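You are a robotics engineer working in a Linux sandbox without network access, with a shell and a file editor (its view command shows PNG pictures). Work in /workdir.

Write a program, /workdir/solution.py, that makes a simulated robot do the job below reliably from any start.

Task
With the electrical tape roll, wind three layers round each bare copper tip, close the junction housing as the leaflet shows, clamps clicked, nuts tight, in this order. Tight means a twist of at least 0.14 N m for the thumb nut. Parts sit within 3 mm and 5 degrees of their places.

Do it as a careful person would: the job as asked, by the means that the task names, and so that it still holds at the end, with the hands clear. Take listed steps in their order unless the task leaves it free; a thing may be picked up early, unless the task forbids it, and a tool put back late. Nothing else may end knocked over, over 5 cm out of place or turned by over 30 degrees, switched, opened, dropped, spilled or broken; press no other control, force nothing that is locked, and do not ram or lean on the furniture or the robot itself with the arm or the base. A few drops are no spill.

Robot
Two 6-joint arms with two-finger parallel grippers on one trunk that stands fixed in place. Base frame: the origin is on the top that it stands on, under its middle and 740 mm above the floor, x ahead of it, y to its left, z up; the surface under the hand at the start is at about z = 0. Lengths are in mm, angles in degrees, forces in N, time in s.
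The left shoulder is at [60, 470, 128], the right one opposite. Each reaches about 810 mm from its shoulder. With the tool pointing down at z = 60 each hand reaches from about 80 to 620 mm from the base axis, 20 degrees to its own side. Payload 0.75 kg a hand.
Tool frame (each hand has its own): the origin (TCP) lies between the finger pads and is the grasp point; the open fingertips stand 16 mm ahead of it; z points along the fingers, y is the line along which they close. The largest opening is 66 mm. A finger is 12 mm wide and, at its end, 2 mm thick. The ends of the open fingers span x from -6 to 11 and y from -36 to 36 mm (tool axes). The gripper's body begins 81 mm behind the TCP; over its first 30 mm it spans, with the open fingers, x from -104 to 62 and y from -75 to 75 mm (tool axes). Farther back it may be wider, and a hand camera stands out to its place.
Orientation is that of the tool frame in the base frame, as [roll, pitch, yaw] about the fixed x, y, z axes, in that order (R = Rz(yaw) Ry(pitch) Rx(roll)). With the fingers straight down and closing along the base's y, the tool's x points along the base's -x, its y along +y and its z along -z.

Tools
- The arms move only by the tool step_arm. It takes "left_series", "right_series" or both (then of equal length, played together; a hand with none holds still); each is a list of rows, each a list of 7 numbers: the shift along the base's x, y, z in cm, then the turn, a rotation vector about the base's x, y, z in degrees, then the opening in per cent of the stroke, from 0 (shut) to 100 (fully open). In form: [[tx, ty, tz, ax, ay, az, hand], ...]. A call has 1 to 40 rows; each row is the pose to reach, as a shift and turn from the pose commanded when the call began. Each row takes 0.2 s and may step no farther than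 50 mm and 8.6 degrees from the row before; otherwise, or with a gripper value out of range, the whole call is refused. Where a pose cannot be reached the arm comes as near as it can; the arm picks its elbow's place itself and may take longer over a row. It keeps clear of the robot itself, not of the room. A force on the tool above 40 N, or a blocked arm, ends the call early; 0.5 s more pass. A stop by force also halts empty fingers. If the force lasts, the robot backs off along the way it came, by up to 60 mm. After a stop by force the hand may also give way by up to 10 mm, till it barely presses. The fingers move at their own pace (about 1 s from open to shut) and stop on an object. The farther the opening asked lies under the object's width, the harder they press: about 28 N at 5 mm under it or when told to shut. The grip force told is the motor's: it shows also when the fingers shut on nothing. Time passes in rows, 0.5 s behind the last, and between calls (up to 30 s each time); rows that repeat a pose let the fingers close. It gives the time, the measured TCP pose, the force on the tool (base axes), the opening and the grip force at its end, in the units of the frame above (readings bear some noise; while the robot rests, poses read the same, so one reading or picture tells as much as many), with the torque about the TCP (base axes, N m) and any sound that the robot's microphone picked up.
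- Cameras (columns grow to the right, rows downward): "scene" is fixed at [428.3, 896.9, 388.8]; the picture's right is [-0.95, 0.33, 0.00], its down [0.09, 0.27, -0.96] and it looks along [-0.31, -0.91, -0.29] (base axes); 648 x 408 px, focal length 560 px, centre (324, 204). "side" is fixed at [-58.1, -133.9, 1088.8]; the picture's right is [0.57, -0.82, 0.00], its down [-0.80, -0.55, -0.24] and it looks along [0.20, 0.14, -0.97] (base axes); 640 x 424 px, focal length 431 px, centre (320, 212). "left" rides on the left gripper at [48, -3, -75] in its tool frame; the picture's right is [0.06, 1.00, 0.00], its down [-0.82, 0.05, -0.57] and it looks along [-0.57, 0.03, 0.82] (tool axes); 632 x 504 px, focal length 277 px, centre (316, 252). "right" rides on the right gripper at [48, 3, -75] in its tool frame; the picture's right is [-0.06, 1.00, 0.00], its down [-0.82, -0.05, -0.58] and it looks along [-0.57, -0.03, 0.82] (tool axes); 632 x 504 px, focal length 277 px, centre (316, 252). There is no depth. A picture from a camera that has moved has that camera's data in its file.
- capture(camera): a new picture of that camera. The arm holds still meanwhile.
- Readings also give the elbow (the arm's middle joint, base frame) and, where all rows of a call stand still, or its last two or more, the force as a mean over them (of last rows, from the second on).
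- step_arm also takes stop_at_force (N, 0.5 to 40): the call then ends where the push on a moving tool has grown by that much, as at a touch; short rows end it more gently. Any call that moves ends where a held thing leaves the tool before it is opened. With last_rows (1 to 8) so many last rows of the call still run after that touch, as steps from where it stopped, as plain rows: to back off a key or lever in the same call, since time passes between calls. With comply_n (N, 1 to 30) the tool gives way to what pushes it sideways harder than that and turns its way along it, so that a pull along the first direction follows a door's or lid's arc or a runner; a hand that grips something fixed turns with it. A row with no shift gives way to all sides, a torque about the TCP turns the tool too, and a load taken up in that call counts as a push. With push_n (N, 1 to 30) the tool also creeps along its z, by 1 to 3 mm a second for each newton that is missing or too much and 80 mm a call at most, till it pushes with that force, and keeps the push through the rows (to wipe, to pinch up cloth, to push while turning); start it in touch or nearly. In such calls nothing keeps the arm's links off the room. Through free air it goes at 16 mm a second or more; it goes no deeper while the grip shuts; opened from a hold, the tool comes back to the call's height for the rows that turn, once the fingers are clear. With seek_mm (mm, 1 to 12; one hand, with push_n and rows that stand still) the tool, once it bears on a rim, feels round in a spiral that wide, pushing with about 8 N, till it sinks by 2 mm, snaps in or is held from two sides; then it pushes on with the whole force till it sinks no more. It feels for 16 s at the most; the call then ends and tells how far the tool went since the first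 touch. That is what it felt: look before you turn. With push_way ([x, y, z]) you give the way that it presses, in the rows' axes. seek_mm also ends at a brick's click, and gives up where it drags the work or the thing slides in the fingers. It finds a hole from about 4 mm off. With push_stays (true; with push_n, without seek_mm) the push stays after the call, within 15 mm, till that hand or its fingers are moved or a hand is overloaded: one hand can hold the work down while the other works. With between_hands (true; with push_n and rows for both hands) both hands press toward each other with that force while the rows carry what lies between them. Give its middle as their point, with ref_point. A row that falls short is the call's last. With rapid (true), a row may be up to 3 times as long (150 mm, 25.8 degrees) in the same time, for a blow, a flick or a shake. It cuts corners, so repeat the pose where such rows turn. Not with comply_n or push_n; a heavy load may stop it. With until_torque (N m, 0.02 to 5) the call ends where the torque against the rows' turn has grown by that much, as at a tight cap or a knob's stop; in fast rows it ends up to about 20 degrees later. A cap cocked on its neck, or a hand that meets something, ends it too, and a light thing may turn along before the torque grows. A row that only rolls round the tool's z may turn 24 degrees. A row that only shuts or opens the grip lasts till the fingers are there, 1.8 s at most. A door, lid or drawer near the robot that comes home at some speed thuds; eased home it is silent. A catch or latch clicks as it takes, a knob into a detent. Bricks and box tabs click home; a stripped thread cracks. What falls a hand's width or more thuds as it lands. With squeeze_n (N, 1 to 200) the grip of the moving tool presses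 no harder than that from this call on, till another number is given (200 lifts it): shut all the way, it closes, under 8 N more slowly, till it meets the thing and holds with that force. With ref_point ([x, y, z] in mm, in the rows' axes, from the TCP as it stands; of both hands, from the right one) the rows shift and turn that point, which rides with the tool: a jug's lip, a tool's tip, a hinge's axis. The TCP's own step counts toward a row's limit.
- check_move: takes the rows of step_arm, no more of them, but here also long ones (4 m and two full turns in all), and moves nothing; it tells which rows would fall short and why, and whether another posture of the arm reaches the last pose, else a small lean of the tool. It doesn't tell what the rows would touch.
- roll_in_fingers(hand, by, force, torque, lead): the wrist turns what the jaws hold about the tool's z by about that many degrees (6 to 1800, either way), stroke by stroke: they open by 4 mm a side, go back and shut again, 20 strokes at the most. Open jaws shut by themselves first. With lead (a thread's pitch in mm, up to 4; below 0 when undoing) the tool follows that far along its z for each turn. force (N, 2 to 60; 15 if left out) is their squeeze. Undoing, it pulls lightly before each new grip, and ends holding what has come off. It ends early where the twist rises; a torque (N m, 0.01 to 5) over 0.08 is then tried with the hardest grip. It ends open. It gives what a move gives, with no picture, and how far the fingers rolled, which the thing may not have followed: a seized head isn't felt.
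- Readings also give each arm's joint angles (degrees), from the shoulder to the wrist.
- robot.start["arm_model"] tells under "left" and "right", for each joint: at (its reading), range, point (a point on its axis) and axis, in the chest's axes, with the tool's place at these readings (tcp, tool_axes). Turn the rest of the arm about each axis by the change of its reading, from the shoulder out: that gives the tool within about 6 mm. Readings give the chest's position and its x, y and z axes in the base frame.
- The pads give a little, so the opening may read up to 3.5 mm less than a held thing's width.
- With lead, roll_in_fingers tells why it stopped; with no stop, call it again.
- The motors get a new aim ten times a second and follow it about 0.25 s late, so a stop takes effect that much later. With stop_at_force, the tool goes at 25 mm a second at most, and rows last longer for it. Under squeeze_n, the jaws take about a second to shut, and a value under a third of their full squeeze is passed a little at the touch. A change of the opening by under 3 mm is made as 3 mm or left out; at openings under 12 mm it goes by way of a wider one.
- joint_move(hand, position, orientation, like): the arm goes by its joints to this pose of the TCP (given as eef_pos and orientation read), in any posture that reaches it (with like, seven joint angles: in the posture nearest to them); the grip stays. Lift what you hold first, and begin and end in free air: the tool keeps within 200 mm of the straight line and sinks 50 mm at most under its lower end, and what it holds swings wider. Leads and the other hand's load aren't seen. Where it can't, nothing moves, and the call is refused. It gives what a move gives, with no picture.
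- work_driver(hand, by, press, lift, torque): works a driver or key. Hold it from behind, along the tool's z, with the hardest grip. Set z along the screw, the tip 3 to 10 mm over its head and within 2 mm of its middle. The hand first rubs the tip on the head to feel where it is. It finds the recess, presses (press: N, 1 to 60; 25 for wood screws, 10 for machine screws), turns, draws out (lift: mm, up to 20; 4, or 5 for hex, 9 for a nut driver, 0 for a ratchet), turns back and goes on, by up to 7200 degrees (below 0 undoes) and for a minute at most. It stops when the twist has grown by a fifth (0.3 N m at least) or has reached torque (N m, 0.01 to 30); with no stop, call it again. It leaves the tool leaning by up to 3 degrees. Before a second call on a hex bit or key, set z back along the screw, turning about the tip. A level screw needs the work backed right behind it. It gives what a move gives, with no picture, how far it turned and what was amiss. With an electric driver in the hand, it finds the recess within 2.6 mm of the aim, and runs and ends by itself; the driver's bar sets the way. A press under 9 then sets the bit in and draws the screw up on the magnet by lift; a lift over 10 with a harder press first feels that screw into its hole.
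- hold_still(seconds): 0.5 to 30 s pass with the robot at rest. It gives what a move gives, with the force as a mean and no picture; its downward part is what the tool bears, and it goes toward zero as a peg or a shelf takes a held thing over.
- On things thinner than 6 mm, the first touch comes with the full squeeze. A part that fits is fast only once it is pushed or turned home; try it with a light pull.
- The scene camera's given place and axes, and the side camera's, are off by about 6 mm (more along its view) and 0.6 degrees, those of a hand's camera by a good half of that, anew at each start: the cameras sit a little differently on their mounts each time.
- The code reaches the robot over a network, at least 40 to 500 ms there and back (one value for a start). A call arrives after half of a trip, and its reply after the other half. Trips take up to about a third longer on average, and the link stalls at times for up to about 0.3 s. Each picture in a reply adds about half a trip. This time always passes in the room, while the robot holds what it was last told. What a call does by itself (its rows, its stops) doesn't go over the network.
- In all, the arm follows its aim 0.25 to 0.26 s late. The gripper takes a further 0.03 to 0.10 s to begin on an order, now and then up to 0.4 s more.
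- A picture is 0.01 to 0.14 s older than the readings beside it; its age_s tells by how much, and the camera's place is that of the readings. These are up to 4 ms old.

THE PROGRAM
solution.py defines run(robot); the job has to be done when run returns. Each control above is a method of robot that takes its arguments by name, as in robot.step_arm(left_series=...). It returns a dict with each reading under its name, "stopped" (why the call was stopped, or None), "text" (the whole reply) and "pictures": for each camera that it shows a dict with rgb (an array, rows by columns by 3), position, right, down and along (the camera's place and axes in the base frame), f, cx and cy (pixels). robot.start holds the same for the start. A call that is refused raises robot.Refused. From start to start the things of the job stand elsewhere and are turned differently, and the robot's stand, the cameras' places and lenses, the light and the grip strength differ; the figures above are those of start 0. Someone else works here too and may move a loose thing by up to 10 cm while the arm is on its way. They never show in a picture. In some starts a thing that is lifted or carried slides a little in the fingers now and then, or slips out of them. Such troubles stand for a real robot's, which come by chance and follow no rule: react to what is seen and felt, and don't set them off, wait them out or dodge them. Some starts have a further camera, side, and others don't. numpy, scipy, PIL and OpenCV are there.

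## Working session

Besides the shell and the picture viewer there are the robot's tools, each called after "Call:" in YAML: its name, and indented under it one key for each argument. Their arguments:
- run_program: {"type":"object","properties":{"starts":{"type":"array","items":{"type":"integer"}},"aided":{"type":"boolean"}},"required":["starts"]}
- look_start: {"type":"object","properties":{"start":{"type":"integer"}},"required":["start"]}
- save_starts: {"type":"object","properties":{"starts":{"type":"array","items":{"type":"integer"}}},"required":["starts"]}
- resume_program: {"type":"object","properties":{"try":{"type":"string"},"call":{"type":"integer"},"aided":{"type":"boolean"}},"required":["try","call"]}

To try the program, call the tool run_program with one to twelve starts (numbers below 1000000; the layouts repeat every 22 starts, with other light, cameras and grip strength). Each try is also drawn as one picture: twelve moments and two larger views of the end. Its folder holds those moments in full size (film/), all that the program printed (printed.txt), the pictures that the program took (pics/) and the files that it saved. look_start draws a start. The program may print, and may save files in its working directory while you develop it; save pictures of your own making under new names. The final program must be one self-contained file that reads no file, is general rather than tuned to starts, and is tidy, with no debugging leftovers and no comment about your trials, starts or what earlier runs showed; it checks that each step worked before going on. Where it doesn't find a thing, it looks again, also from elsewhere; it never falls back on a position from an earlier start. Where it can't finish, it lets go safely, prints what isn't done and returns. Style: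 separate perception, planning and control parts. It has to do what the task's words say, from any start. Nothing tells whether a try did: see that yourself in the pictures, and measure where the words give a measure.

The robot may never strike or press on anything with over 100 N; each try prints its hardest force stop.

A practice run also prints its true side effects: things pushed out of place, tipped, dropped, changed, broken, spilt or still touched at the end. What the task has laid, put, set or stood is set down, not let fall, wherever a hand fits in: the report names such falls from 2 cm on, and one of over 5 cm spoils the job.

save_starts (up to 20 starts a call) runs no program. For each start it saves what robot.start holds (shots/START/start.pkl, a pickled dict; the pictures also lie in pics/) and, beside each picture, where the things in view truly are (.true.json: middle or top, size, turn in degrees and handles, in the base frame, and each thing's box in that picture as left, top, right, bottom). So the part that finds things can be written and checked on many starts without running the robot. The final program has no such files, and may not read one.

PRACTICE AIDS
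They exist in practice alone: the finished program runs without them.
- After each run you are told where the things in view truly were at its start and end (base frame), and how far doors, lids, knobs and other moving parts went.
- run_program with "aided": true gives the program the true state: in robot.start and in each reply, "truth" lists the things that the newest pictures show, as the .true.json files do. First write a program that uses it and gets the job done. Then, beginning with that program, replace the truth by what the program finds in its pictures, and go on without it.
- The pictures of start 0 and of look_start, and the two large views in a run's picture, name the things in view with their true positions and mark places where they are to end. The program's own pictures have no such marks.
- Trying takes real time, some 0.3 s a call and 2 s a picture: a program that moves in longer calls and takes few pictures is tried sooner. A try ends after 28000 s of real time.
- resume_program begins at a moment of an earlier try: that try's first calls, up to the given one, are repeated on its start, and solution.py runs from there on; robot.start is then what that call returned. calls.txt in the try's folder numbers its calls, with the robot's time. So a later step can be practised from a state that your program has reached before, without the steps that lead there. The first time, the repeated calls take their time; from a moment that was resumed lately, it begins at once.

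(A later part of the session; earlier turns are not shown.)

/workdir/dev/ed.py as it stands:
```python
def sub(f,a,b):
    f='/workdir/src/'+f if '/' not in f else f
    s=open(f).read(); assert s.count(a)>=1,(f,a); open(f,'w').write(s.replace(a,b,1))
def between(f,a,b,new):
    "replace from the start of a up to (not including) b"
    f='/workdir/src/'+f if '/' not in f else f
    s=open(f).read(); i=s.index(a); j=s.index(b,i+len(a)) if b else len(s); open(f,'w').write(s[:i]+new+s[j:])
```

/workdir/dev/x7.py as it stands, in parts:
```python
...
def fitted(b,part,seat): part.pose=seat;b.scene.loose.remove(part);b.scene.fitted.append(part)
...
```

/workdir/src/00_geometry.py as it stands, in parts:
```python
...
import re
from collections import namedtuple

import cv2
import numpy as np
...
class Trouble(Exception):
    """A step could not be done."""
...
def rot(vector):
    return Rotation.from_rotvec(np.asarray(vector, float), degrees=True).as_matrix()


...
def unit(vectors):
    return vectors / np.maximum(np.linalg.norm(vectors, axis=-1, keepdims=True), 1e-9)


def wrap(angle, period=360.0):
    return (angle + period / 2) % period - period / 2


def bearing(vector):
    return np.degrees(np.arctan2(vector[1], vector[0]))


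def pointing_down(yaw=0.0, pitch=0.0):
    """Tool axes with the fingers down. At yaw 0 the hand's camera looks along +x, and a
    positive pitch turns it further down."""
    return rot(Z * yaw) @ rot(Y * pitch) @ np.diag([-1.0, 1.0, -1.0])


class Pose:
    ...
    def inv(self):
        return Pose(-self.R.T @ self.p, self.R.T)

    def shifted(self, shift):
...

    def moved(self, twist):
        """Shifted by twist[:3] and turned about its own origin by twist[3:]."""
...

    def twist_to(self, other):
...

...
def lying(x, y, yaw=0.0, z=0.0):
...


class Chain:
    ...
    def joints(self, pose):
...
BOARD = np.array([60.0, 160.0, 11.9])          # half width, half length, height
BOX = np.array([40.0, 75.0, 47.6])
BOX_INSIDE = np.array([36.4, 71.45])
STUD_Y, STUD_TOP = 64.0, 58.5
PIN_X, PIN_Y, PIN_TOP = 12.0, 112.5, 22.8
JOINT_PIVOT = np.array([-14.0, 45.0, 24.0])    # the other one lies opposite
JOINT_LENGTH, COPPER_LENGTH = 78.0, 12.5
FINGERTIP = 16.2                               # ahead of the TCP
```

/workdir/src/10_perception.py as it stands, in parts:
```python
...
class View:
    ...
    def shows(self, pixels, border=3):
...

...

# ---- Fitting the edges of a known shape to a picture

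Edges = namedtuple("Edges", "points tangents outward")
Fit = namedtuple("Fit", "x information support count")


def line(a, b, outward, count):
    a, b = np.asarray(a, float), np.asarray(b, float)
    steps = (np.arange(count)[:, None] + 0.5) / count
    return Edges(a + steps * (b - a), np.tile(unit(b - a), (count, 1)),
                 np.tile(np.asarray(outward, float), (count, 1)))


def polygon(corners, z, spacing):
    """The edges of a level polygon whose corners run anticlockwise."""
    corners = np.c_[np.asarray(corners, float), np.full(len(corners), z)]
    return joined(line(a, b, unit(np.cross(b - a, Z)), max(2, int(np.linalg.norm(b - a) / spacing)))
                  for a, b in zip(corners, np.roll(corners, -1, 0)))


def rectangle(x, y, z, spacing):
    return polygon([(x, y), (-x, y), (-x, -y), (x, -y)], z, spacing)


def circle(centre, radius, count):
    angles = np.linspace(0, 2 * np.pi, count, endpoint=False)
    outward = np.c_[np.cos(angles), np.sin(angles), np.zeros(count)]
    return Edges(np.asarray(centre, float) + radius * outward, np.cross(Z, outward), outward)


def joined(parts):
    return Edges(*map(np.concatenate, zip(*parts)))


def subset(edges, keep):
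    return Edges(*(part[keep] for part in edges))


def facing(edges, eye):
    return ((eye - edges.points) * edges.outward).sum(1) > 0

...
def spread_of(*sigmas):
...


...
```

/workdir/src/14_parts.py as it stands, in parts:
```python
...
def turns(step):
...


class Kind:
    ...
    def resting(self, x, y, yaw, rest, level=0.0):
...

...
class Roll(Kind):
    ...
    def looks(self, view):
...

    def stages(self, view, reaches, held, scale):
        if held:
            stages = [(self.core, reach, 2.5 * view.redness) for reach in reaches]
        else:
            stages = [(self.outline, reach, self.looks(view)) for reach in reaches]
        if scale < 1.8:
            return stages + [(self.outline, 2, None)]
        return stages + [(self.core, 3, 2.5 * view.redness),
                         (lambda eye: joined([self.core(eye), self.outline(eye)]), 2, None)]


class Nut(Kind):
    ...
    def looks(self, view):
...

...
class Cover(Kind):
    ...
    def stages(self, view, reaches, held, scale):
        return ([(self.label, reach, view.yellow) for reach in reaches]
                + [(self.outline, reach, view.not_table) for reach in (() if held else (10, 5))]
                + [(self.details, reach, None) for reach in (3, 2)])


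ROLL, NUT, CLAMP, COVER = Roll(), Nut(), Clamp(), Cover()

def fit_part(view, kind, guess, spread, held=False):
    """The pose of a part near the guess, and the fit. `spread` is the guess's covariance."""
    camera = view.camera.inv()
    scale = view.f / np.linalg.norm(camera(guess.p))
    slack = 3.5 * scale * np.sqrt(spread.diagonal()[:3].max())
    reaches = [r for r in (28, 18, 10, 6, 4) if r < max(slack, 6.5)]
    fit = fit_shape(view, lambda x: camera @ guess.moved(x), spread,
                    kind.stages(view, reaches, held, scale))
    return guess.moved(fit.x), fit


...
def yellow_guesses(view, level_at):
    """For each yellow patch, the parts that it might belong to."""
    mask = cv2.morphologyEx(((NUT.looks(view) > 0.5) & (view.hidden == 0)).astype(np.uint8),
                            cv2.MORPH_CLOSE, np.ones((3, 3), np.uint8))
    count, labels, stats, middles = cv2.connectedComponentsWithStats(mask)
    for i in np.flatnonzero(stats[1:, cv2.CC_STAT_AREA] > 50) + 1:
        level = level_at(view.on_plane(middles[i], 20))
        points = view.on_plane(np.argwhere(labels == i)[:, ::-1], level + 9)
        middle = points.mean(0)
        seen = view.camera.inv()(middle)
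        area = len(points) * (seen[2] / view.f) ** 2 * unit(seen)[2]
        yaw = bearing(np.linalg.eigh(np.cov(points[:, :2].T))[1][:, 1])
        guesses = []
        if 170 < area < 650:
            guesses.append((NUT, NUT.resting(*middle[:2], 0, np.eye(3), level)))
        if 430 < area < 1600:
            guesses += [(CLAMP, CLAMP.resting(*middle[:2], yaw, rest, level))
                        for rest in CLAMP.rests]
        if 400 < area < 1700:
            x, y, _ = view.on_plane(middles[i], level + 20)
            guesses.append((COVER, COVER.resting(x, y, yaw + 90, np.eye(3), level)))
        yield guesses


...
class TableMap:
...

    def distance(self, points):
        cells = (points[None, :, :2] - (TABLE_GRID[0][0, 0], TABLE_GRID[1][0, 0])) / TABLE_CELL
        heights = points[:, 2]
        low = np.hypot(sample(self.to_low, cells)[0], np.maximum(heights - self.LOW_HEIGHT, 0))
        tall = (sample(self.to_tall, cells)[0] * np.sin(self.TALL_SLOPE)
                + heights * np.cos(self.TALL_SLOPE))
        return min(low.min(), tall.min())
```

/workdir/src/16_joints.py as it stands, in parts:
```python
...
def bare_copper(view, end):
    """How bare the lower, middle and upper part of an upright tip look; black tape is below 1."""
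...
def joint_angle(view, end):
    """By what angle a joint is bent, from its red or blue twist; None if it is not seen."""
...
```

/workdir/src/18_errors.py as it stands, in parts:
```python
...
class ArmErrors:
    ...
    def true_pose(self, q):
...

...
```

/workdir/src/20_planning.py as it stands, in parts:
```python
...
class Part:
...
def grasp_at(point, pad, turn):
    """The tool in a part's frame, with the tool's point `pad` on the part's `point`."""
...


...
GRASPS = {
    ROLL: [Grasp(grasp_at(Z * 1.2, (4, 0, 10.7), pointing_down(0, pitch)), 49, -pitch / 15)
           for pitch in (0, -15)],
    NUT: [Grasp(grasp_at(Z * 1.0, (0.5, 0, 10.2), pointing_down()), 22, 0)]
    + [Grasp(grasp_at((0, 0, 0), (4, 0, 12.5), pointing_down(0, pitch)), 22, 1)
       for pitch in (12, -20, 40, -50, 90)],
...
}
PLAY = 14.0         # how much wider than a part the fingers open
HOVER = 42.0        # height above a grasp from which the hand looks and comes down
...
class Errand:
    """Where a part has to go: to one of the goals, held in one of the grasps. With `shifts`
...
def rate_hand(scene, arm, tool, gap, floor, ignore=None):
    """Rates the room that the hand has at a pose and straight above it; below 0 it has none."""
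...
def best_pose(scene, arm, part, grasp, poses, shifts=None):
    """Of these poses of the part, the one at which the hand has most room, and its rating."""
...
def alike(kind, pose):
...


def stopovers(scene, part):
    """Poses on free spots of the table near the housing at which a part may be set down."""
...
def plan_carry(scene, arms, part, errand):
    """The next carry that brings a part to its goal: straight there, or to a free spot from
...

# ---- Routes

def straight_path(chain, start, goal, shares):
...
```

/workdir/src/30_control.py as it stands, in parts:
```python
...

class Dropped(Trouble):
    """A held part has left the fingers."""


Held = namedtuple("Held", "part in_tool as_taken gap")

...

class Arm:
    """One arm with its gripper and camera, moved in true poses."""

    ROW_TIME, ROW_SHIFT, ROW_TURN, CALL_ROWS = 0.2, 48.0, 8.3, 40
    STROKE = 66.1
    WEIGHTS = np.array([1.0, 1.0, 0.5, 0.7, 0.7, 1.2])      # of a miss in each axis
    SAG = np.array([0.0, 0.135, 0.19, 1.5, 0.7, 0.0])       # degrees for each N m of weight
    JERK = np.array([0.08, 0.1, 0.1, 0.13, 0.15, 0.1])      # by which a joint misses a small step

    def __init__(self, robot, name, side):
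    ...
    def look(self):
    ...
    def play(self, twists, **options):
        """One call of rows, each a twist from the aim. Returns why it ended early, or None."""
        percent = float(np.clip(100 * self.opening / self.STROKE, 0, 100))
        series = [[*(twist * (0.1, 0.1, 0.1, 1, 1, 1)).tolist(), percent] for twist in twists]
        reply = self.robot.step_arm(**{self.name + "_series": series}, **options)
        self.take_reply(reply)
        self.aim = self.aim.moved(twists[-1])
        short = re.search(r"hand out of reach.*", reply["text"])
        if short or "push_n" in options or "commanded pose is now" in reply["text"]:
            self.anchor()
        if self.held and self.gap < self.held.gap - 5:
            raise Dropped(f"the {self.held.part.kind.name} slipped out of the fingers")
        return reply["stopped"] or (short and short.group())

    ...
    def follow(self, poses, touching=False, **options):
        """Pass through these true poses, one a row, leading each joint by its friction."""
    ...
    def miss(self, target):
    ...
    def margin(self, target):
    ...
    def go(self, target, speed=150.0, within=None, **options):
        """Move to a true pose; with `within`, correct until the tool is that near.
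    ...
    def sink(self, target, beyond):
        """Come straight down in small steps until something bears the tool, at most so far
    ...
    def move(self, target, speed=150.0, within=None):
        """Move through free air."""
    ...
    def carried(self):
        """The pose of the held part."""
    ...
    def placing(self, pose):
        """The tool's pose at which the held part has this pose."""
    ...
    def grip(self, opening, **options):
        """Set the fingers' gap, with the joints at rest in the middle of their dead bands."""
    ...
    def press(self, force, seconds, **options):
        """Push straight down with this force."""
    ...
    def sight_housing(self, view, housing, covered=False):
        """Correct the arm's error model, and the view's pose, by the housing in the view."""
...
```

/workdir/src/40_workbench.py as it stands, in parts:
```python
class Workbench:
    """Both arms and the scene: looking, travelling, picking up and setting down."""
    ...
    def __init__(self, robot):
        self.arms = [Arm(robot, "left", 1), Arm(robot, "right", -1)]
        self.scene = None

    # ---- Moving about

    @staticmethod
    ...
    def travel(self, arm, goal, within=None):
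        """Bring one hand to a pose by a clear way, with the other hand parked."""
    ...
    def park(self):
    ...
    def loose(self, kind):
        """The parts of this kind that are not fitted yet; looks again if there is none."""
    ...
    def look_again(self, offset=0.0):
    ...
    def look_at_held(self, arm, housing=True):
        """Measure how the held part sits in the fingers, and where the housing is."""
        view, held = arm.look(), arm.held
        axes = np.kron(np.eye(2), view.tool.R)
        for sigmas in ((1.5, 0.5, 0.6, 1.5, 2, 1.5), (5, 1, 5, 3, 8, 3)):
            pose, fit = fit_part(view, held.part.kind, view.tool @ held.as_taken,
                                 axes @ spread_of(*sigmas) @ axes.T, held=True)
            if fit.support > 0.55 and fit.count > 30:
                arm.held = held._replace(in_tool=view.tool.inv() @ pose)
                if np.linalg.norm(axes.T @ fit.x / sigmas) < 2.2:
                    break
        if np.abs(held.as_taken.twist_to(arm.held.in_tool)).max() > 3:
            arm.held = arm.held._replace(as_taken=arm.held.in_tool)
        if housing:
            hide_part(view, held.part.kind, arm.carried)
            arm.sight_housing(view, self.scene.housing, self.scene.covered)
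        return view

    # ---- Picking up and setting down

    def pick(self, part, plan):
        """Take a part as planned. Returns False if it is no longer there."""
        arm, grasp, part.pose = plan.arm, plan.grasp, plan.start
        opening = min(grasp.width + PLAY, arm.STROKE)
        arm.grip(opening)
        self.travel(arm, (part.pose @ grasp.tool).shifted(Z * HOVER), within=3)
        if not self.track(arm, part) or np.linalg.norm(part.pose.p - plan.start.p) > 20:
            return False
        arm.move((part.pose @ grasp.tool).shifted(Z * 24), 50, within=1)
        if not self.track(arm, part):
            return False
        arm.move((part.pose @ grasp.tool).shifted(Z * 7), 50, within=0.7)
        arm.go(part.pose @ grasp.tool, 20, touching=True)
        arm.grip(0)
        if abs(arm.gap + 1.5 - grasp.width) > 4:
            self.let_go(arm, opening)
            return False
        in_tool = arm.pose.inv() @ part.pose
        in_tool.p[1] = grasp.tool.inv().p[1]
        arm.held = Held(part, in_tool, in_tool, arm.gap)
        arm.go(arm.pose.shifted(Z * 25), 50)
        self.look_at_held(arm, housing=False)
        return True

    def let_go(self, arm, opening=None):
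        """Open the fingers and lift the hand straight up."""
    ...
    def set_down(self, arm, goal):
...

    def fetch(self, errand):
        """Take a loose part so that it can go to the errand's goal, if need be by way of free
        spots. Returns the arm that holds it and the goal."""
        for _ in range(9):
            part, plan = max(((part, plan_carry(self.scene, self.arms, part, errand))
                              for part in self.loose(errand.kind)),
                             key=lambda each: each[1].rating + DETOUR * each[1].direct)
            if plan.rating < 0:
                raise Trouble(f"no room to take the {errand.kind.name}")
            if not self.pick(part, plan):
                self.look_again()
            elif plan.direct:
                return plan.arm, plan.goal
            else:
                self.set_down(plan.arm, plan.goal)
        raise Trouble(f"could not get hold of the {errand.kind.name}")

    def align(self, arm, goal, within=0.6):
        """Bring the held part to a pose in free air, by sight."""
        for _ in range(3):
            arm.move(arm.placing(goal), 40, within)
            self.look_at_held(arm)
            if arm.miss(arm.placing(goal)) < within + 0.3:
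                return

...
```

View /workdir/pics/a.png

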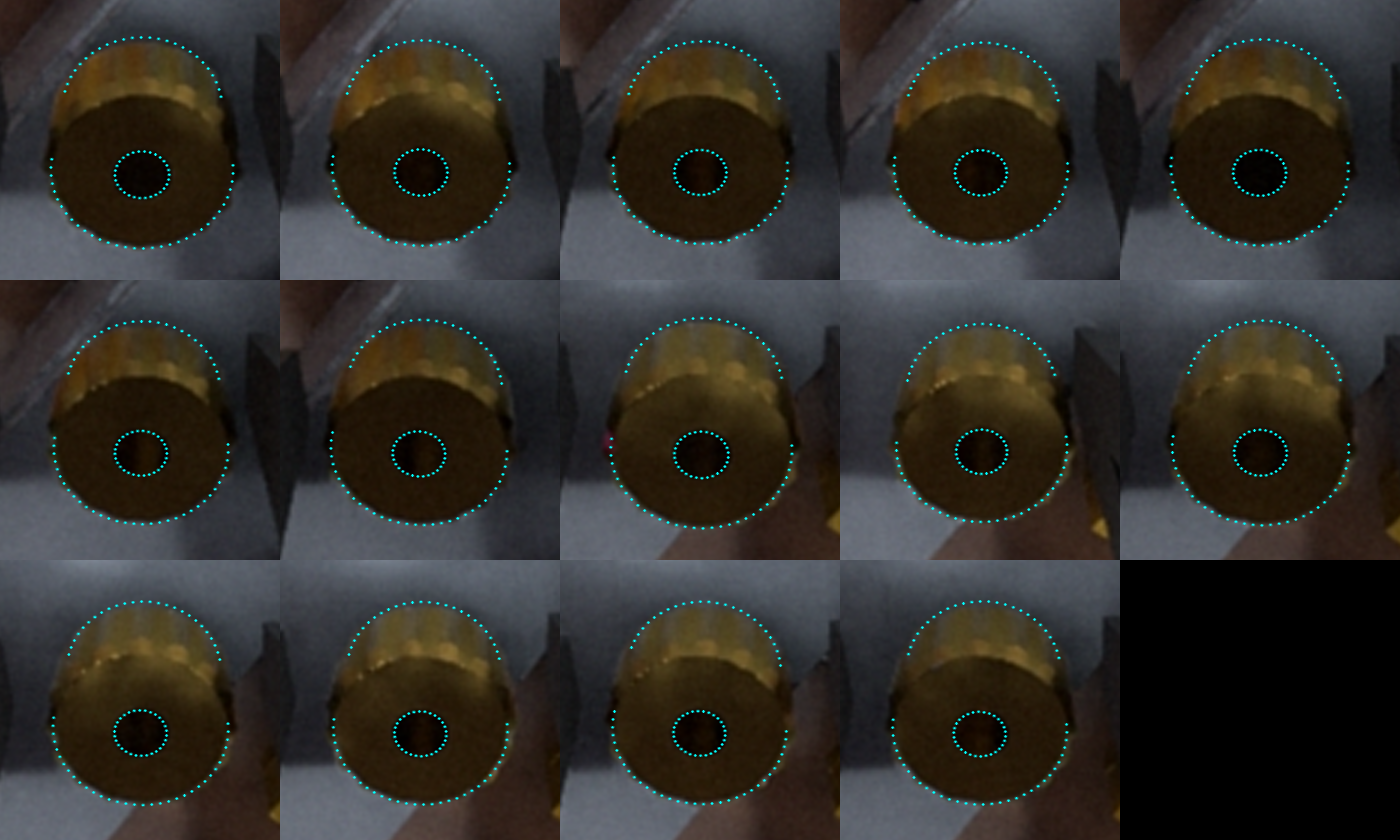

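```bash
cd /workdir && cp -r src /tmp/src_old && python - <<'E'
exec(open('dev/ed.py').read())
import re
# ---- "held" -> "on_table" for the edge models
s=open('src/14_parts.py').read()
s=s.replace('def stages(self, view, reaches, held, scale):','def stages(self, view, reaches, on_table, scale):')
s=s.replace('''        if held:
            stages = [(self.core, reach, 2.5 * view.redness) for reach in reaches]
        else:
            stages = [(self.outline, reach, self.looks(view)) for reach in reaches]
''','''        if on_table:
            stages = [(self.outline, reach, self.looks(view)) for reach in reaches]
        else:
            stages = [(self.core, reach, 2.5 * view.redness) for reach in reaches]
''')
s=s.replace('''        if held:
            brass''','''        if not on_table:
            brass''')
s=s.replace('for reach in (() if held else (10, 5))]','for reach in (10, 5) if on_table]')
s=s.replace('def fit_part(view, kind, guess, spread, held=False):','def fit_part(view, kind, guess, spread, on_table=True):')
s=s.replace('kind.stages(view, reaches, held, scale))','kind.stages(view, reaches, on_table, scale))')
s=s.replace('''            guesses.append((NUT, NUT.resting(*middle[:2], 0, np.eye(3), level)))
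''','''            guesses.append((NUT, NUT.resting(*middle[:2], 0, np.eye(3), level)))
''')
open('src/14_parts.py','w').write(s)

sub('00_geometry.py','STUD_Y, STUD_TOP = 64.0, 58.5','STUD_Y, STUD_TOP, THREAD_LENGTH = 64.0, 58.5, 7.2')
sub('00_geometry.py','''def pointing_down(''','''def heading(angle):
    return rot(Z * angle) @ X


def pointing_down(''')

# ---- planning
sub('20_planning.py','''# ---- Routes
''','''def plan_press(scene, arms, point):
    """The arm, and its tool's pose, with which shut fingers best press down on a point."""
    ways = [(arm, grasp_at(point, SHUT_TIPS, pointing_down(yaw)))
            for arm in arms for yaw in range(0, 360, 30)]
    return max(ways, key=lambda way: rate_hand(scene, *way, 0, point[2])
               - np.abs(way[0].chain.joints(way[1]) - way[0].q).max() / 100)


# ---- Tape and joints

ORBIT = 47.0        # the radius on which the roll's middle circles a tip


def copper(scene, side):
    return scene.end(side)(JOINT_PIVOT + Z * (JOINT_LENGTH - COPPER_LENGTH / 2))


def taping_errand(scene, sides):
    """The roll has to circle these tips, held level, with the hand's camera looking ahead."""
    housing = scene.housing
    shifts = [copper(scene, side) - housing.p + ORBIT * heading(angle)
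              for side in sides for angle in range(0, 360, 45)]
    shifts += [copper(scene, side) - housing.p + Z * 70 for side in sides]
    return Errand(ROLL, [housing @ lying(0, 0, yaw) for yaw in range(-45, 46, 15)], shifts=shifts)


def touching_side(arm, tool, tip):
    """The bearing from which the roll's rim is pressed on a tip: one at which the camera sees
    the tip, and near the way in which the arm gives without rising or sinking."""
    sideways = bearing(tip - arm.chain.shoulder) + 90
    return tool.yaw + np.clip(wrap(sideways - tool.yaw, 180), -35, 35)


def lifted(arm, tool, height):
    """The tool so much higher, leaning away from the shoulder as far as the reach requires."""
    axis = unit(np.cross(Z, arm.chain.shoulder - tool.p))
    poses = [tool.moved(np.r_[Z * height, lean * axis]) for lean in range(0, 41, 5)]
    return max(poses, key=lambda pose: min(arm.margin(pose), 6))


def pusher(end, side, angle):
    """The pose in which shut fingers lie against a joint that is bent by this angle."""
    point = JOINT_PIVOT + rot(X * angle) @ (0, 5.5, 46)
    return end @ grasp_at(point, SHUT_TIPS, rot(-X * 25) @ pointing_down(90 - 90 * side))


# ---- Routes
''')
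sub('20_planning.py','''PLAY = 14.0 ''','''SHUT_TIPS = np.array([4, 0, FINGERTIP])
PLAY = 14.0 ''')

# ---- control
sub('30_control.py','"part in_tool as_taken gap"','"part grasp in_tool as_taken gap"')
sub('30_control.py','''            raise Dropped(f"the {self.held.part.kind.name} slipped out of the fingers")
''','''            name, self.held = self.held.part.kind.name, None
            raise Trouble(f"the {name} has left the fingers")
''')
between('30_control.py','class Dropped','Held = ','')
sub('30_control.py','''class Arm:
''','''class Pull:
    """Learns how far the taut tape draws the roll off its aim at each bearing from the tip."""

    def __init__(self):
        self.weights = np.diag([-4.0, -4.0, 0.0])
        self.spread = spread_of(3, 3, 2)

    def at(self, angle):
        return (heading(angle) + Z) @ self.weights

    def learn(self, angle, shift):
        row = heading(angle) + Z
        self.spread += spread_of(0.2, 0.2, 0.4)
        gain = self.spread @ row / (row @ self.spread @ row + 1.0)
        self.weights += np.outer(gain, np.clip(shift - self.at(angle), -5, 5))
        self.spread -= np.outer(gain, row @ self.spread)


class Arm:
''')

# ---- workbench
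sub('40_workbench.py','axes @ spread_of(*sigmas) @ axes.T, held=True)','axes @ spread_of(*sigmas) @ axes.T, on_table=False)')
sub('40_workbench.py','Held(part, in_tool, in_tool, arm.gap)','Held(part, grasp, in_tool, in_tool, arm.gap)')
sub('40_workbench.py','''        arm.grip(0)
        if abs''','''        arm.grip(0, squeeze_n=200)
        if abs''')
sub('40_workbench.py','if plan.rating < 0:','if plan.rating < -2:')
sub('40_workbench.py','''    # ---- Picking up and setting down
''','''    def measure_fitted(self, arm, part):
        """The pose in which a fitted part is seen near its own, or None."""
        view = arm.look()
        pose, fit = fit_part(view, part.kind, part.pose, spread_of(2, 2, 2.5, 1.5, 1.5, 2),
                             on_table=False)
        return pose if fit.support > 0.35 and fit.count > 25 else None

    def confirm(self, arm, part):
        """Make sure from above a fitted part that it sits in its place."""
        start = arm.pose
        for lift in (0, 25, 50):
            if lift:
                arm.move(start.shifted(Z * lift), 60)
                self.sight_housing(arm)
            pose = self.measure_fitted(arm, part)
            if pose and part.sits_at(pose):
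                return pose
        self.scene.fitted.remove(part)
        raise Trouble(f"the {part.kind.name} does not sit in its place")

    # ---- Picking up and setting down
''')
sub('40_workbench.py','''    def fetch(self, errand):
''','''    def set_down_at_one_of(self, arm, poses):
        """Set the held part down where the hand has most room; False if it has none."""
        rating, pose = best_pose(self.scene, arm, arm.held.part, arm.held.grasp, poses)
        if rating > -2:
            self.set_down(arm, pose)
        return rating > -2

    def put_aside(self, arm):
        part = arm.held.part
        spots = [pose for spot in stopovers(self.scene, part) for pose in alike(part.kind, spot)]
        if not self.set_down_at_one_of(arm, spots):
            raise Trouble(f"no free spot for the {part.kind.name}")

    def free_hands(self):
        """Set down what a hand holds, and draw both hands back from the work."""
        for arm in self.arms:
            if arm.held:
                if arm.pose.p[2] < 150:
                    arm.go(arm.pose.shifted(Z * HOVER), 50, touching=True)
                self.put_aside(arm)
            elif arm.pose.p[2] < 120:
                self.let_go(arm)
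        self.park()

    def fetch(self, errand):
''')
between('40_workbench.py','    def align(self',None,'''    # ---- Fitting

    def align(self, arm, goal, within=0.6):
        """Bring the held part to a pose in free air, by sight."""
        for _ in range(3):
            arm.move(arm.placing(goal), 40, within)
            self.look_at_held(arm)
            if arm.miss(arm.placing(goal)) < within + 0.3:
                return

    def lower_onto(self, arm, touch, depth):
        """Lower the held part to the pose at which it meets its pins, and that much further."""
        self.align(arm, touch.shifted(Z * 7), 1.2)
        arm.move(arm.placing(touch.shifted(Z * 3)), 20, within=0.7)
        arm.go(arm.placing(touch.shifted(-Z * depth)), 15, touching=True)

    def slip_on(self, arm, seat, pins):
        """Slip the held part over pins of this height, down to its seat."""
        def on_top():
            return arm.carried.p[2] > seat.p[2] + pins - 4

        touch = seat.shifted(Z * pins)
        self.travel(arm, arm.placing(touch.shifted(Z * 22)), within=2)
        self.look_at_held(arm)
        for _ in range(4):
            self.lower_onto(arm, touch, 8)
            if on_top():
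                arm.press(5, 2)
            if on_top():
                arm.press(8, 1, seek_mm=4)
            if not on_top():
                arm.sink(arm.placing(seat), 4)
                if arm.carried.p[2] < seat.p[2] + 4:
                    return
            arm.go(arm.placing(touch.shifted(Z * 12)), 20, touching=True)
        raise Trouble(f"the {arm.held.part.kind.name} does not go onto its pins")

    def count_as_fitted(self, part, pose):
        part.pose = pose
        self.scene.loose.remove(part)
        self.scene.fitted.append(part)

    def part_at(self, kind, seat):
        """The part of this kind that is known to sit at this seat, or None."""
        for part in self.scene.fitted + self.scene.loose:
            if part.kind is kind and any(map(part.sits_at, alike(kind, seat))):
                if part in self.scene.loose:
                    self.count_as_fitted(part, seat)
                return part
        return None

    def press_on(self, part, force):
        """Press on the top of a fitted part with shut fingers."""
        arm, tool = plan_press(self.scene, self.arms, part.pose(Z * part.kind.half))
        arm.grip(arm.STROKE)
        self.travel(arm, tool.shifted(Z * 25), within=2)
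        tool = tool.shifted((self.confirm(arm, part).p - part.pose.p) * (1, 1, 0))
        arm.grip(0)
        arm.move(tool.shifted(Z * 5), 40, within=1)
        arm.press(force, 3.6)
        arm.go(arm.pose.shifted(Z * HOVER), 40)
        arm.grip(arm.STROKE)
        self.confirm(arm, part)
''')
sub('20_planning.py','''    def distance(self, points):
        half = self.kind.half
''','''    def sits_at(self, pose):
        twist = self.pose.twist_to(pose)
        return np.abs(twist[:3]).max() < 3.5 and np.abs(twist[3:]).max() < 5

    def distance(self, points):
        half = self.kind.half
''')
E
cat > src/90_job.py <<'E'


# ======================================================================================
# The job
# ======================================================================================

class Job:
    """The steps of the job. Each one checks its result, and can be begun anew after a trouble."""

    ATTEMPTS = 4
    LAYERS, OVERLAP = 3, 0.5        # turns of tape
    TEAR_HEIGHT = 230.0
    STROKE_START, STROKE = -150.0, 300.0        # of the last joint, when it turns a nut

    def __init__(self, robot):
        self.bench = Workbench(robot)
        self.roll_home = None

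    @property
    def scene(self):
        return self.bench.scene

    def steps(self):
        ends = {1: "left", -1: "right"}
        return ([("finding the housing and the parts", self.bench.get_bearings)]
                + [(f"taping the {ends[side]} tip", partial(self.tape, side)) for side in ends]
                + [("putting the roll back", self.put_roll_back)]
                + [(f"bending the {ends[side]} joint", partial(self.bend, side)) for side in ends]
                + [(f"the {ends[side]} clamp", partial(self.clamp, side)) for side in ends]
                + [("the cover", self.cover)]
                + [(f"the {ends[side]} nut", partial(self.nut, side)) for side in ends])

    # ---- Tape

    def holder(self):
        return next((arm for arm in self.bench.arms if arm.held), None)

    def tape(self, side):
        arm = self.holder()
        errand = taping_errand(self.scene, (1, -1))
        if not arm:
            arm, _ = self.bench.fetch(errand)
        self.roll_home = self.roll_home or arm.held.part.first_taken
        _, level = best_pose(self.scene, arm, arm.held.part, arm.held.grasp, errand.goals,
                             errand.shifts)
        tip = Pose(copper(self.scene, side), level.R)
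        start = touching_side(arm, arm.placing(tip), tip.p)
        for _ in range(2):
            self.stick_on(arm, tip, start)
            wound = self.wind(arm, self.scene.end(side), tip, start)
            arm.go(arm.pose.shifted(Z * 90), 70, touching=True)
            arm.go(lifted(arm, arm.pose, self.TEAR_HEIGHT - 90), 70, touching=True)
            if wound:
                return
        raise Trouble("the tape does not cover the copper")

    def stick_on(self, arm, tip, start):
        """Press the roll's rim on the copper."""
        outward = heading(start)
        self.bench.travel(arm, arm.placing(tip.shifted(ORBIT * outward + Z * 40)), within=3)
        self.bench.look_at_held(arm)
        self.bench.align(arm, tip.shifted((ROLL.half[0] + 12) * outward), 0.8)
        arm.go(arm.placing(tip.shifted((ROLL.half[0] - 1) * outward)), 12, touching=True)

    def wind(self, arm, end, tip, start):
        """Circle the tip, a quarter turn at a time, until each quarter has had its layers at the
        copper's height and no copper shows. Returns whether that came about."""
        pull, layers, height = Pull(), np.zeros(4, int), 0.0

        def swing(angles):
            aims = [tip.shifted(ORBIT * heading(a) + Z * height - pull.at(a)) for a in angles]
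            stopped = arm.follow([arm.placing(aim) for aim in aims], touching=True)
            if stopped:
                raise Trouble(f"the roll was held up: {stopped}")
            pull.learn(angles[-1], arm.carried.p - aims[-1].p)
            return arm.q

        postures = [swing([start] * 2) for _ in range(2)]
        for quarter in range(28):
            angles = start - 90 * quarter - np.arange(10, 91, 10).reshape(3, 3)
            postures = postures[-1:] + [swing(each) for each in angles]
            view = self.bench.look_at_held(arm)
            heights = [arm.errors.true_pose(q)(arm.held.in_tool.p)[2] for q in postures]
            layers[quarter % 4] += np.abs(np.subtract(heights, tip.p[2] + height)).max() < 2.6
            if quarter % 4 == 3 and quarter > 3:
                bare = bare_copper(view, end) > 1
                if bare.all():
                    return False
                if bare.any():
                    height, layers[:] = height + 2.0 * bare[-1] - 2.0 * bare[0], 0
            if layers.min() >= self.LAYERS and layers.mean() >= self.LAYERS + self.OVERLAP:
                return True
        return False

    def put_roll_back(self):
        bench, arm, home = self.bench, self.holder(), self.roll_home
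        if arm and not bench.set_down_at_one_of(arm, [home]):
            if not bench.set_down_at_one_of(arm, alike(ROLL, home)):
                bench.put_aside(arm)
        roll = bench.loose(ROLL)[0]
        if np.linalg.norm(roll.pose.p - home.p) > 15:
            bench.set_down(*bench.fetch(Errand(ROLL, alike(ROLL, home))))

    # ---- Joints, clamps and cover

    def bend(self, side):
        """Push a joint over into the box, with the hand of its own side."""
        bench, end = self.bench, self.scene.end(side)
        arm = next(arm for arm in bench.arms if arm.side == side)
        poses = [pusher(end, side, angle) for angle in np.linspace(-14, 103, 32)]
        arm.grip(arm.STROKE)
        bench.travel(arm, poses[0].shifted(Z * 60))
        bench.sight_housing(arm)
        arm.grip(0)
        arm.move(poses[0], 50, within=1.5)
        bench.sight_housing(arm)
        arm.move(poses[0], 50, within=1.5)
        arm.follow(poses[1:], touching=True)
        arm.go(arm.pose.shifted(Z * 60), 50)
        arm.grip(arm.STROKE)
        if (joint_angle(bench.sight_housing(arm), end) or 0) < 78:
            raise Trouble("the joint does not lie flat")
        self.scene.upright.discard(side)

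    def put_on(self, kind, seat, pins):
        """Fetch a part, slip it over its pins and leave it there."""
        bench = self.bench
        arm, seat = bench.fetch(Errand(kind, alike(kind, seat)))
        part = arm.held.part
        for each in bench.arms:
            each.sounds.clear()
        bench.slip_on(arm, seat, pins)
        bench.let_go(arm)
        bench.count_as_fitted(part, seat)
        bench.confirm(arm, part)
        return part

    def clamp(self, side):
        seat = self.scene.end(side) @ Pose((0, PIN_Y, BOARD[2] + CLAMP.half[2]))
        part = self.bench.part_at(CLAMP, seat) or self.put_on(CLAMP, seat, PIN_TOP - BOARD[2])
        for _ in range(2):
            self.bench.press_on(part, 30)
            if any(re.search("snap|click", sound) for arm in self.bench.arms for sound in arm.sounds):
                return
        raise Trouble("the clamp does not click")

    def cover(self):
        bench, seat = self.bench, self.scene.housing @ Pose(Z * (BOX[2] + COVER.half[2]))
        if bench.part_at(COVER, seat):
            return
        # The cover hides the housing, so the empty hand takes its bearings there beforehand.
        plan = plan_carry(self.scene, bench.arms, bench.loose(COVER)[0],
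                          Errand(COVER, alike(COVER, seat)))
        if plan.direct and plan.rating > 0:
            plan.arm.grip(plan.arm.STROKE)
            bench.travel(plan.arm, (plan.goal @ plan.grasp.tool).shifted(Z * 14), within=2)
            bench.sight_housing(plan.arm)
        self.put_on(COVER, seat, STUD_TOP - BOX[2])

    # ---- Nuts

    def nut(self, side):
        bench = self.bench
        top = self.scene.end(side) @ Pose((0, STUD_Y, STUD_TOP + NUT.half[2]))
        arm, top = bench.fetch(Errand(NUT, alike(NUT, top), GRASPS[NUT][:1]))
        part = arm.held.part
        top = min((top @ turn for turn in turns(5)), key=lambda pose: abs(
            arm.chain.joints(arm.placing(pose))[5] - self.STROKE_START))
        self.start_thread(arm, top)
        arm.held = None
        bench.count_as_fitted(part, top.shifted(-Z))
        self.run_down(arm, part, top, side)
        bench.let_go(arm, 40)
        part.pose = top.shifted(-Z * THREAD_LENGTH)
        bench.confirm(arm, part)

    def start_thread(self, arm, top):
        """Turn the held nut onto its stud until it stands a light pull."""
        self.bench.travel(arm, arm.placing(top.shifted(Z * 35)), within=2)
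        self.bench.look_at_held(arm)
        for _ in range(3):
            self.bench.lower_onto(arm, top, 3)
            arm.roll(self.STROKE, 60)
            before = arm.pose
            arm.go(before.shifted(Z * 8), 20, touching=True)
            if arm.pose.p[2] < before.p[2] + 4:
                arm.go(before, 20, touching=True)
                return
            arm.go(before.shifted(Z * 20), 30)
            arm.roll(-self.STROKE, 110)
        raise Trouble("the nut does not take the thread")

    def regrip(self, arm, part, top, squeeze):
        """Open, turn back and take the nut anew where it is seen. Returns how far down it is."""
        arm.grip(32)
        arm.roll(self.STROKE_START - arm.q[5], 115)
        pose = self.bench.measure_fitted(arm, part) or part.pose
        part.pose = Pose((*top.p[:2], pose.p[2]), top.R)
        axes = pointing_down(arm.pose.yaw + 180)
        arm.move(grasp_at(pose.p, (2, 0, 10.5), axes), 20, within=1.2)
        arm.grip(0, squeeze_n=squeeze)
        return top.p[2] - pose.p[2]

    def run_down(self, arm, part, top, side):
        for _ in range(14):
            depth = self.regrip(arm, part, top, 12)
            stopped = arm.roll(self.STROKE, 75, until_torque=0.06)
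            if (stopped or arm.gap < 17) and depth > THREAD_LENGTH - 2.5:
                break
        else:
            raise Trouble("the nut does not come down")


def run(robot):
    job = Job(robot)
    steps = job.steps()
    for done, (name, step) in enumerate(steps):
        for attempt in range(job.ATTEMPTS):
            try:
                if attempt and done:
                    job.bench.free_hands()
                    job.bench.look_again()
                step()
                break
            except (Trouble, robot.Refused) as trouble:
                print(f"Trouble with {name}: {trouble}")
        else:
            print("Not done:", ", ".join(name for name, _ in steps[done:]))
            break
    else:
        print("All steps are done.")
    job.bench.free_hands()
E
python - <<'E'
exec(open('/workdir/dev/ed.py').read())
sub('00_geometry.py','from collections import namedtuple\n','from collections import namedtuple\nfrom functools import partial\n')
E
cat dev/plans.py; grep -n "bend miss" runs/01[13]*/trace.txt | cut -c1-200
```

```text
exec(open('/workdir/dev/lib.py').read())
import os,time
class FA:
    STROKE=66.1
    def __init__(s,n,side): s.name,s.side,s.chain=n,side,Chain(side)
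    def margin(s,t): return s.chain.margin(s.chain.joints(t))
arms=[FA('L',1),FA('R',-1)]
def layout(s,flip=1):
    T={}
    for c in('scene','side','left','right'):
        if os.path.exists(f'/workdir/shots/{s}/pics/000_{c}.true.json'):
            for t in truth(s,c): T[(t['name'],tuple(t.get('centre',())))]=t
    h=[t for t in T.values() if t['name']=='junction housing'][0]
    sc=Scene(lying(*h['centre'][:2]))
    for t in T.values():
        k={'lead clamp':CLAMP,'thumb nut':NUT,'junction cover':COVER,'electrical tape roll':ROLL}.get(t['name'])
        if k: sc.loose.append(Part(k,k.resting(*t['centre'][:2],t['yaw']+90,rot(X*90*flip) if k is CLAMP else np.eye(3))))
    g=TABLE_GRID;sc.table.to_tall=(385-g[0]).astype(np.float32)
    return sc
def show(p): return '%s%.0f/w%d,t%.0f>%.0f'%(p.arm.name,p.rating,p.grasp.width,*[np.degrees(np.arccos(-(x@p.grasp.tool).R[2,2]*.9999)) for x in(p.start,p.goal)]) if p.goal and p.start else 'NONE'
def fetch(sc,er):
    o=''
    for k in range(4):
        L=[p for p in sc.loose if p.kind is er.kind]
        part,pl=max(((p,plan_carry(sc,arms,p,er)) for p in L),key=lambda e:e[1].rating+DETOUR*e[1].direct)
        if pl.direct: return part,pl,o+show(pl)
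        part.pose=pl.goal;o+=show(pl)+'@%d,%d+'%tuple(pl.goal.p[:2])
    return part,pl,o+'LOOP'
if __name__=='__main__':
  for s in map(int,sys.argv[1:]):
    t0=time.time();sc=layout(s,1 if s%2 else -1);o=[]
    tips=[sc.end(d)(JOINT_PIVOT+Z*71.75)-sc.housing.p for d in(1,-1)]
    shifts=[t+47*rot(Z*a)@X for t in tips for a in range(0,360,45)]+[t+47*rot(Z*-100)@X+Z*(215-HOVER) for t in tips]
    _,pl,t=fetch(sc,Errand(ROLL,[sc.housing@lying(0,0,y) for y in range(-45,46,15)],shifts=shifts));o.append(t+' y%.0f'%pl.goal.yaw)
    sc.upright=set()
    for kind,seat in[(CLAMP,sc.end(d)@Pose((0,PIN_Y,21.9))) for d in(1,-1)]+[(COVER,sc.housing@Pose(Z*57.6))]+[(NUT,sc.end(d)@Pose((0,STUD_Y,58.9))) for d in(1,-1)]:
        part,pl,t=fetch(sc,Errand(kind,alike(kind,seat),GRASPS[NUT][:1] if kind is NUT else None));o.append(t);sc.loose.remove(part);part.pose=seat;sc.fitted.append(part)
    print(s,' | '.join(o),'%.0fs'%(time.time()-t0),flush=True)
runs/011_start22/trace.txt:157:bend miss [-1.6  1.5 -9.   0.9  0.6 -0.1] [170.3   7.3  42.7] F [-1.1  5.3 15. ] M [ 0.18  0.16 -0.13] gap 0.0
runs/011_start22/trace.txt:164:bend miss [-1.2 -1.9 -8.7 -1.   0.2  0.1] [198.1  -0.4  42.4] F [ 0.1 -6.2 17.6] M [-0.06  0.14  0.06] gap 0.0
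runs/013_start24/trace.txt:47:bend miss [ 0.2  2.3 -9.   1.   0.2  0.2] [162.8 -94.6  42.7] F [ 0.5  3.  12.8] M [0.21 0.06 0.  ] gap 0.0
runs/013_start24/trace.txt:54:bend miss [-0.5 -1.9 -8.9 -1.2  0.5 -0.4] [ 191.6 -101.7   42.5] F [ -3.  -10.4  18.7] M [-0.12  0.2   0.06] gap 0.0
```

```bash
cd /workdir && python - <<'E'
exec(open('dev/ed.py').read())
sub('40_workbench.py','''        self.scene = None

''','''        self.scene = None
        self.homes = {}         # for each kind, where a part of it was first picked up

''')
sub('40_workbench.py','''        in_tool = arm.pose.inv() @ part.pose
''','''        self.homes.setdefault(part.kind, part.pose)
        in_tool = arm.pose.inv() @ part.pose
''')
sub('90_job.py','''        self.roll_home = None
''','''        self.begun_nuts = {}        # for each end, the arm that went to its stud and the nut's pose
''')
sub('90_job.py','''        self.roll_home = self.roll_home or arm.held.part.first_taken
''','')
sub('90_job.py','self.holder(), self.roll_home','self.holder(), self.bench.homes[ROLL]')
between('90_job.py','    def nut(self','    def start_thread','''    def nut(self, side):
        bench = self.bench
        part = side in self.begun_nuts and self.nut_on_stud(*self.begun_nuts[side])
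        if not part:
            top = self.scene.end(side) @ Pose((0, STUD_Y, STUD_TOP + NUT.half[2]))
            arm, top = bench.fetch(Errand(NUT, alike(NUT, top), GRASPS[NUT][:1]))
            part = arm.held.part
            self.begun_nuts[side] = arm, min((top @ turn for turn in turns(5)), key=lambda pose: abs(
                arm.chain.joints(arm.placing(pose))[5] - self.STROKE_START))
            self.start_thread(*self.begun_nuts[side])
        arm, top = self.begun_nuts[side]
        arm.held = None
        bench.count_as_fitted(part, top.shifted(-Z * 2))
        self.run_down(arm, part, top, side)
        bench.let_go(arm, 40)
        part.pose = top.shifted(-Z * THREAD_LENGTH)
        bench.confirm(arm, part)

    def nut_on_stud(self, arm, top):
        """The nut that an earlier attempt has left on this stud, or None."""
        part = Part(NUT, top.shifted(-Z * THREAD_LENGTH / 2))
        arm.grip(45)
        self.bench.travel(arm, (top @ GRASPS[NUT][0].tool).shifted(Z * 22), within=2)
        self.bench.sight_housing(arm)
        return part if self.bench.measure_fitted(arm, part) else None

''')
between('40_workbench.py','    def count_as_fitted','    def part_at','''    def count_as_fitted(self, part, pose):
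        def others(parts):
            return [each for each in parts if each is not part and (
                each.kind is not part.kind or np.linalg.norm(each.pose.p - pose.p) > 15)]

        part.pose = pose
        self.scene.loose, self.scene.fitted = others(self.scene.loose), others(self.scene.fitted)
        self.scene.fitted.append(part)

''')
sub('40_workbench.py','''                if part in self.scene.loose:
                    self.count_as_fitted(part, seat)
''','''                self.count_as_fitted(part, seat)
''')
s=open('dev/plans.py').read()
i=s.index("    tips=[");j=s.index("    sc.upright=set()")
s=s[:i]+"    _,pl,t=fetch(sc,taping_errand(sc,(1,-1)));o.append(t+' y%.0f'%pl.goal.yaw)\n"+s[j:]
open('dev/plans.py','w').write(s)
E
(python dev/plans.py 0 1 2 3 4 5 6 7 8 9 10 > /tmp/p1 & python dev/plans.py 11 12 13 14 15 16 17 18 19 20 21 > /tmp/p2; wait); cat /tmp/p1 /tmp/p2
```

```text
0 R7/w49,t15>15 y45 | L7/w20,t1>1@300,240+L7/w40,t40>50 | L7/w40,t1>1@100,220+R8/w40,t50>40@200,-220+R11/w40,t1>1 | L11/w30,t1>1 | R10/w22,t1>1 | R10/w22,t1>1 33s
1 R7/w49,t15>15 y45 | L7/w40,t1>1@300,80+L7/w40,t40>50 | L7/w40,t20>20@300,160+R8/w40,t40>50@240,-220+R11/w40,t1>1 | L11/w30,t1>1 | R10/w22,t1>1 | R10/w22,t1>1 33s
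2 R9/w49,t1>1 y45 | L9/w40,t50>40@100,200+L11/w40,t1>1 | L9/w40,t40>50@300,20+R11/w40,t1>1 | L10/w30,t15>15 | R10/w22,t1>1 | R10/w22,t1>1 24s
3 R9/w49,t1>1 y45 | L10/w40,t40>50@320,160+L11/w40,t1>1 | R7/w40,t40>50 | L10/w30,t15>15 | R10/w22,t1>1 | R10/w22,t1>1 18s
4 R9/w49,t1>1 y45 | L9/w40,t50>40@100,160+L11/w40,t1>1 | L9/w20,t1>1@300,140+R9/w40,t40>50 | L11/w30,t1>1 | R10/w22,t1>1 | L7/w22,t12>12@300,-20+R10/w22,t1>1 31s
5 R9/w49,t1>1 y45 | L7/w40,t1>1@160,160+L10/w40,t40>50@100,200+L11/w40,t1>1 | R9/w40,t20>20@300,-140+R9/w40,t40>50 | L10/w30,t15>15 | R10/w22,t1>1 | R10/w22,t12>12@300,-60+R10/w22,t1>1 41s
6 R9/w49,t1>1 y45 | L10/w40,t40>50@320,160+L11/w40,t1>1 | L9/w40,t40>50@300,20+R11/w40,t1>1 | L10/w30,t15>15 | R10/w22,t1>1 | R10/w22,t12>12@300,-60+R10/w22,t1>1 30s
7 R7/w49,t15>15 y45 | L7/w40,t1>1@300,80+L9/w40,t40>50@300,160+L11/w40,t1>1 | L7/w40,t20>20@300,-80+R9/w40,t40>50@300,-160+R11/w40,t1>1 | L11/w30,t1>1 | R10/w22,t1>1 | R8/w22,t1>1 37s
8 R9/w49,t1>1 y45 | L9/w40,t40>50@300,20+R11/w40,t1>1 | L8/w40,t20>20@300,100+R9/w40,t40>50 | L10/w30,t15>15 | R10/w22,t1>1 | R10/w22,t1>1 23s
9 R7/w49,t15>15 y45 | L7/w40,t1>1@300,160+L10/w40,t40>50@160,220+L11/w40,t1>1 | L7/w40,t1>1@240,220+R7/w40,t50>40@240,-220+R11/w40,t1>1 | L11/w30,t1>1 | R10/w22,t1>1 | R10/w22,t1>1 35s
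10 R7/w49,t15>15 y45 | L7/w40,t40>50 | L7/w40,t20>20@300,-80+R9/w40,t40>50@240,-220+R11/w40,t1>1 | L11/w30,t1>1 | R10/w22,t1>1 | R10/w22,t1>1 21s
11 R7/w49,t15>15 y45 | L7/w40,t1>1@300,60+L8/w40,t40>50@140,220+L11/w40,t1>1 | L7/w40,t20>20@300,-80+R9/w40,t40>50@240,-220+R11/w40,t1>1 | L11/w30,t1>1 | R10/w22,t1>1 | R10/w22,t1>1 39s
12 R9/w49,t1>1 y45 | L7/w40,t1>1@100,160+L9/w40,t40>50@100,240+L11/w40,t1>1 | R8/w40,t40>50 | L10/w30,t15>15 | R10/w22,t1>1 | R10/w22,t12>12@300,-60+R10/w22,t1>1 35s
13 R7/w49,t15>15 y45 | L7/w40,t1>1@300,20+L7/w40,t40>50 | L7/w40,t1>1@120,220+R8/w40,t50>40@300,-260+R11/w40,t1>1 | L11/w30,t1>1 | R10/w22,t1>1 | L10/w22,t1>1 33s
14 R7/w49,t15>15 y45 | L7/w40,t1>1@300,80+L9/w40,t40>50@240,220+L11/w40,t1>1 | L7/w40,t1>1@240,220+R7/w40,t50>40@240,-220+R11/w40,t1>1 | L11/w30,t1>1 | R10/w22,t1>1 | R10/w22,t1>1 40s
15 R9/w49,t1>1 y45 | R7/w40,t1>1@300,20+L9/w40,t50>40@240,180+L11/w40,t1>1 | R9/w40,t20>20@300,-220+R9/w40,t40>50 | L10/w30,t15>15 | R10/w22,t1>1 | R10/w22,t1>1 35s
16 R7/w49,t15>15 y45 | L7/w40,t40>50 | L7/w40,t20>20@300,-80+R9/w40,t40>50@300,-160+R11/w40,t1>1 | L11/w30,t1>1 | R10/w22,t1>1 | R10/w22,t1>1 22s
17 R7/w49,t15>15 y45 | L7/w40,t1>1@300,80+L9/w40,t40>50@300,160+L11/w40,t1>1 | L7/w40,t40>40@300,-160+R10/w40,t40>50@240,-220+R11/w40,t1>1 | L11/w30,t1>1 | R10/w22,t1>1 | R10/w22,t1>1 38s
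18 R7/w49,t15>15 y45 | L10/w40,t50>40@300,160+L11/w40,t1>1 | R7/w20,t1>1@300,-120+R7/w40,t40>50 | L11/w30,t1>1 | R10/w22,t1>1 | R10/w22,t1>1 29s
19 R7/w49,t15>15 y45 | L10/w40,t50>40@300,240+L11/w40,t1>1 | L7/w40,t20>20@300,-80+R9/w40,t40>50@300,-160+R11/w40,t1>1 | L11/w30,t1>1 | R10/w22,t1>1 | R10/w22,t1>1 26s
20 R9/w49,t1>1 y45 | L7/w40,t1>1@300,-60+L8/w40,t40>50@120,120+L11/w40,t1>1 | L9/w40,t1>1@300,100+R9/w40,t40>50 | L10/w30,t15>15 | R10/w22,t1>1 | R9/w22,t1>1 31s
21 R7/w49,t15>15 y45 | L7/w40,t1>1@300,80+L9/w40,t40>50@300,160+L11/w40,t1>1 | R7/w20,t1>1@200,-220+R7/w40,t40>50 | L11/w30,t1>1 | R10/w22,t1>1 | R10/w22,t1>1 34s
```

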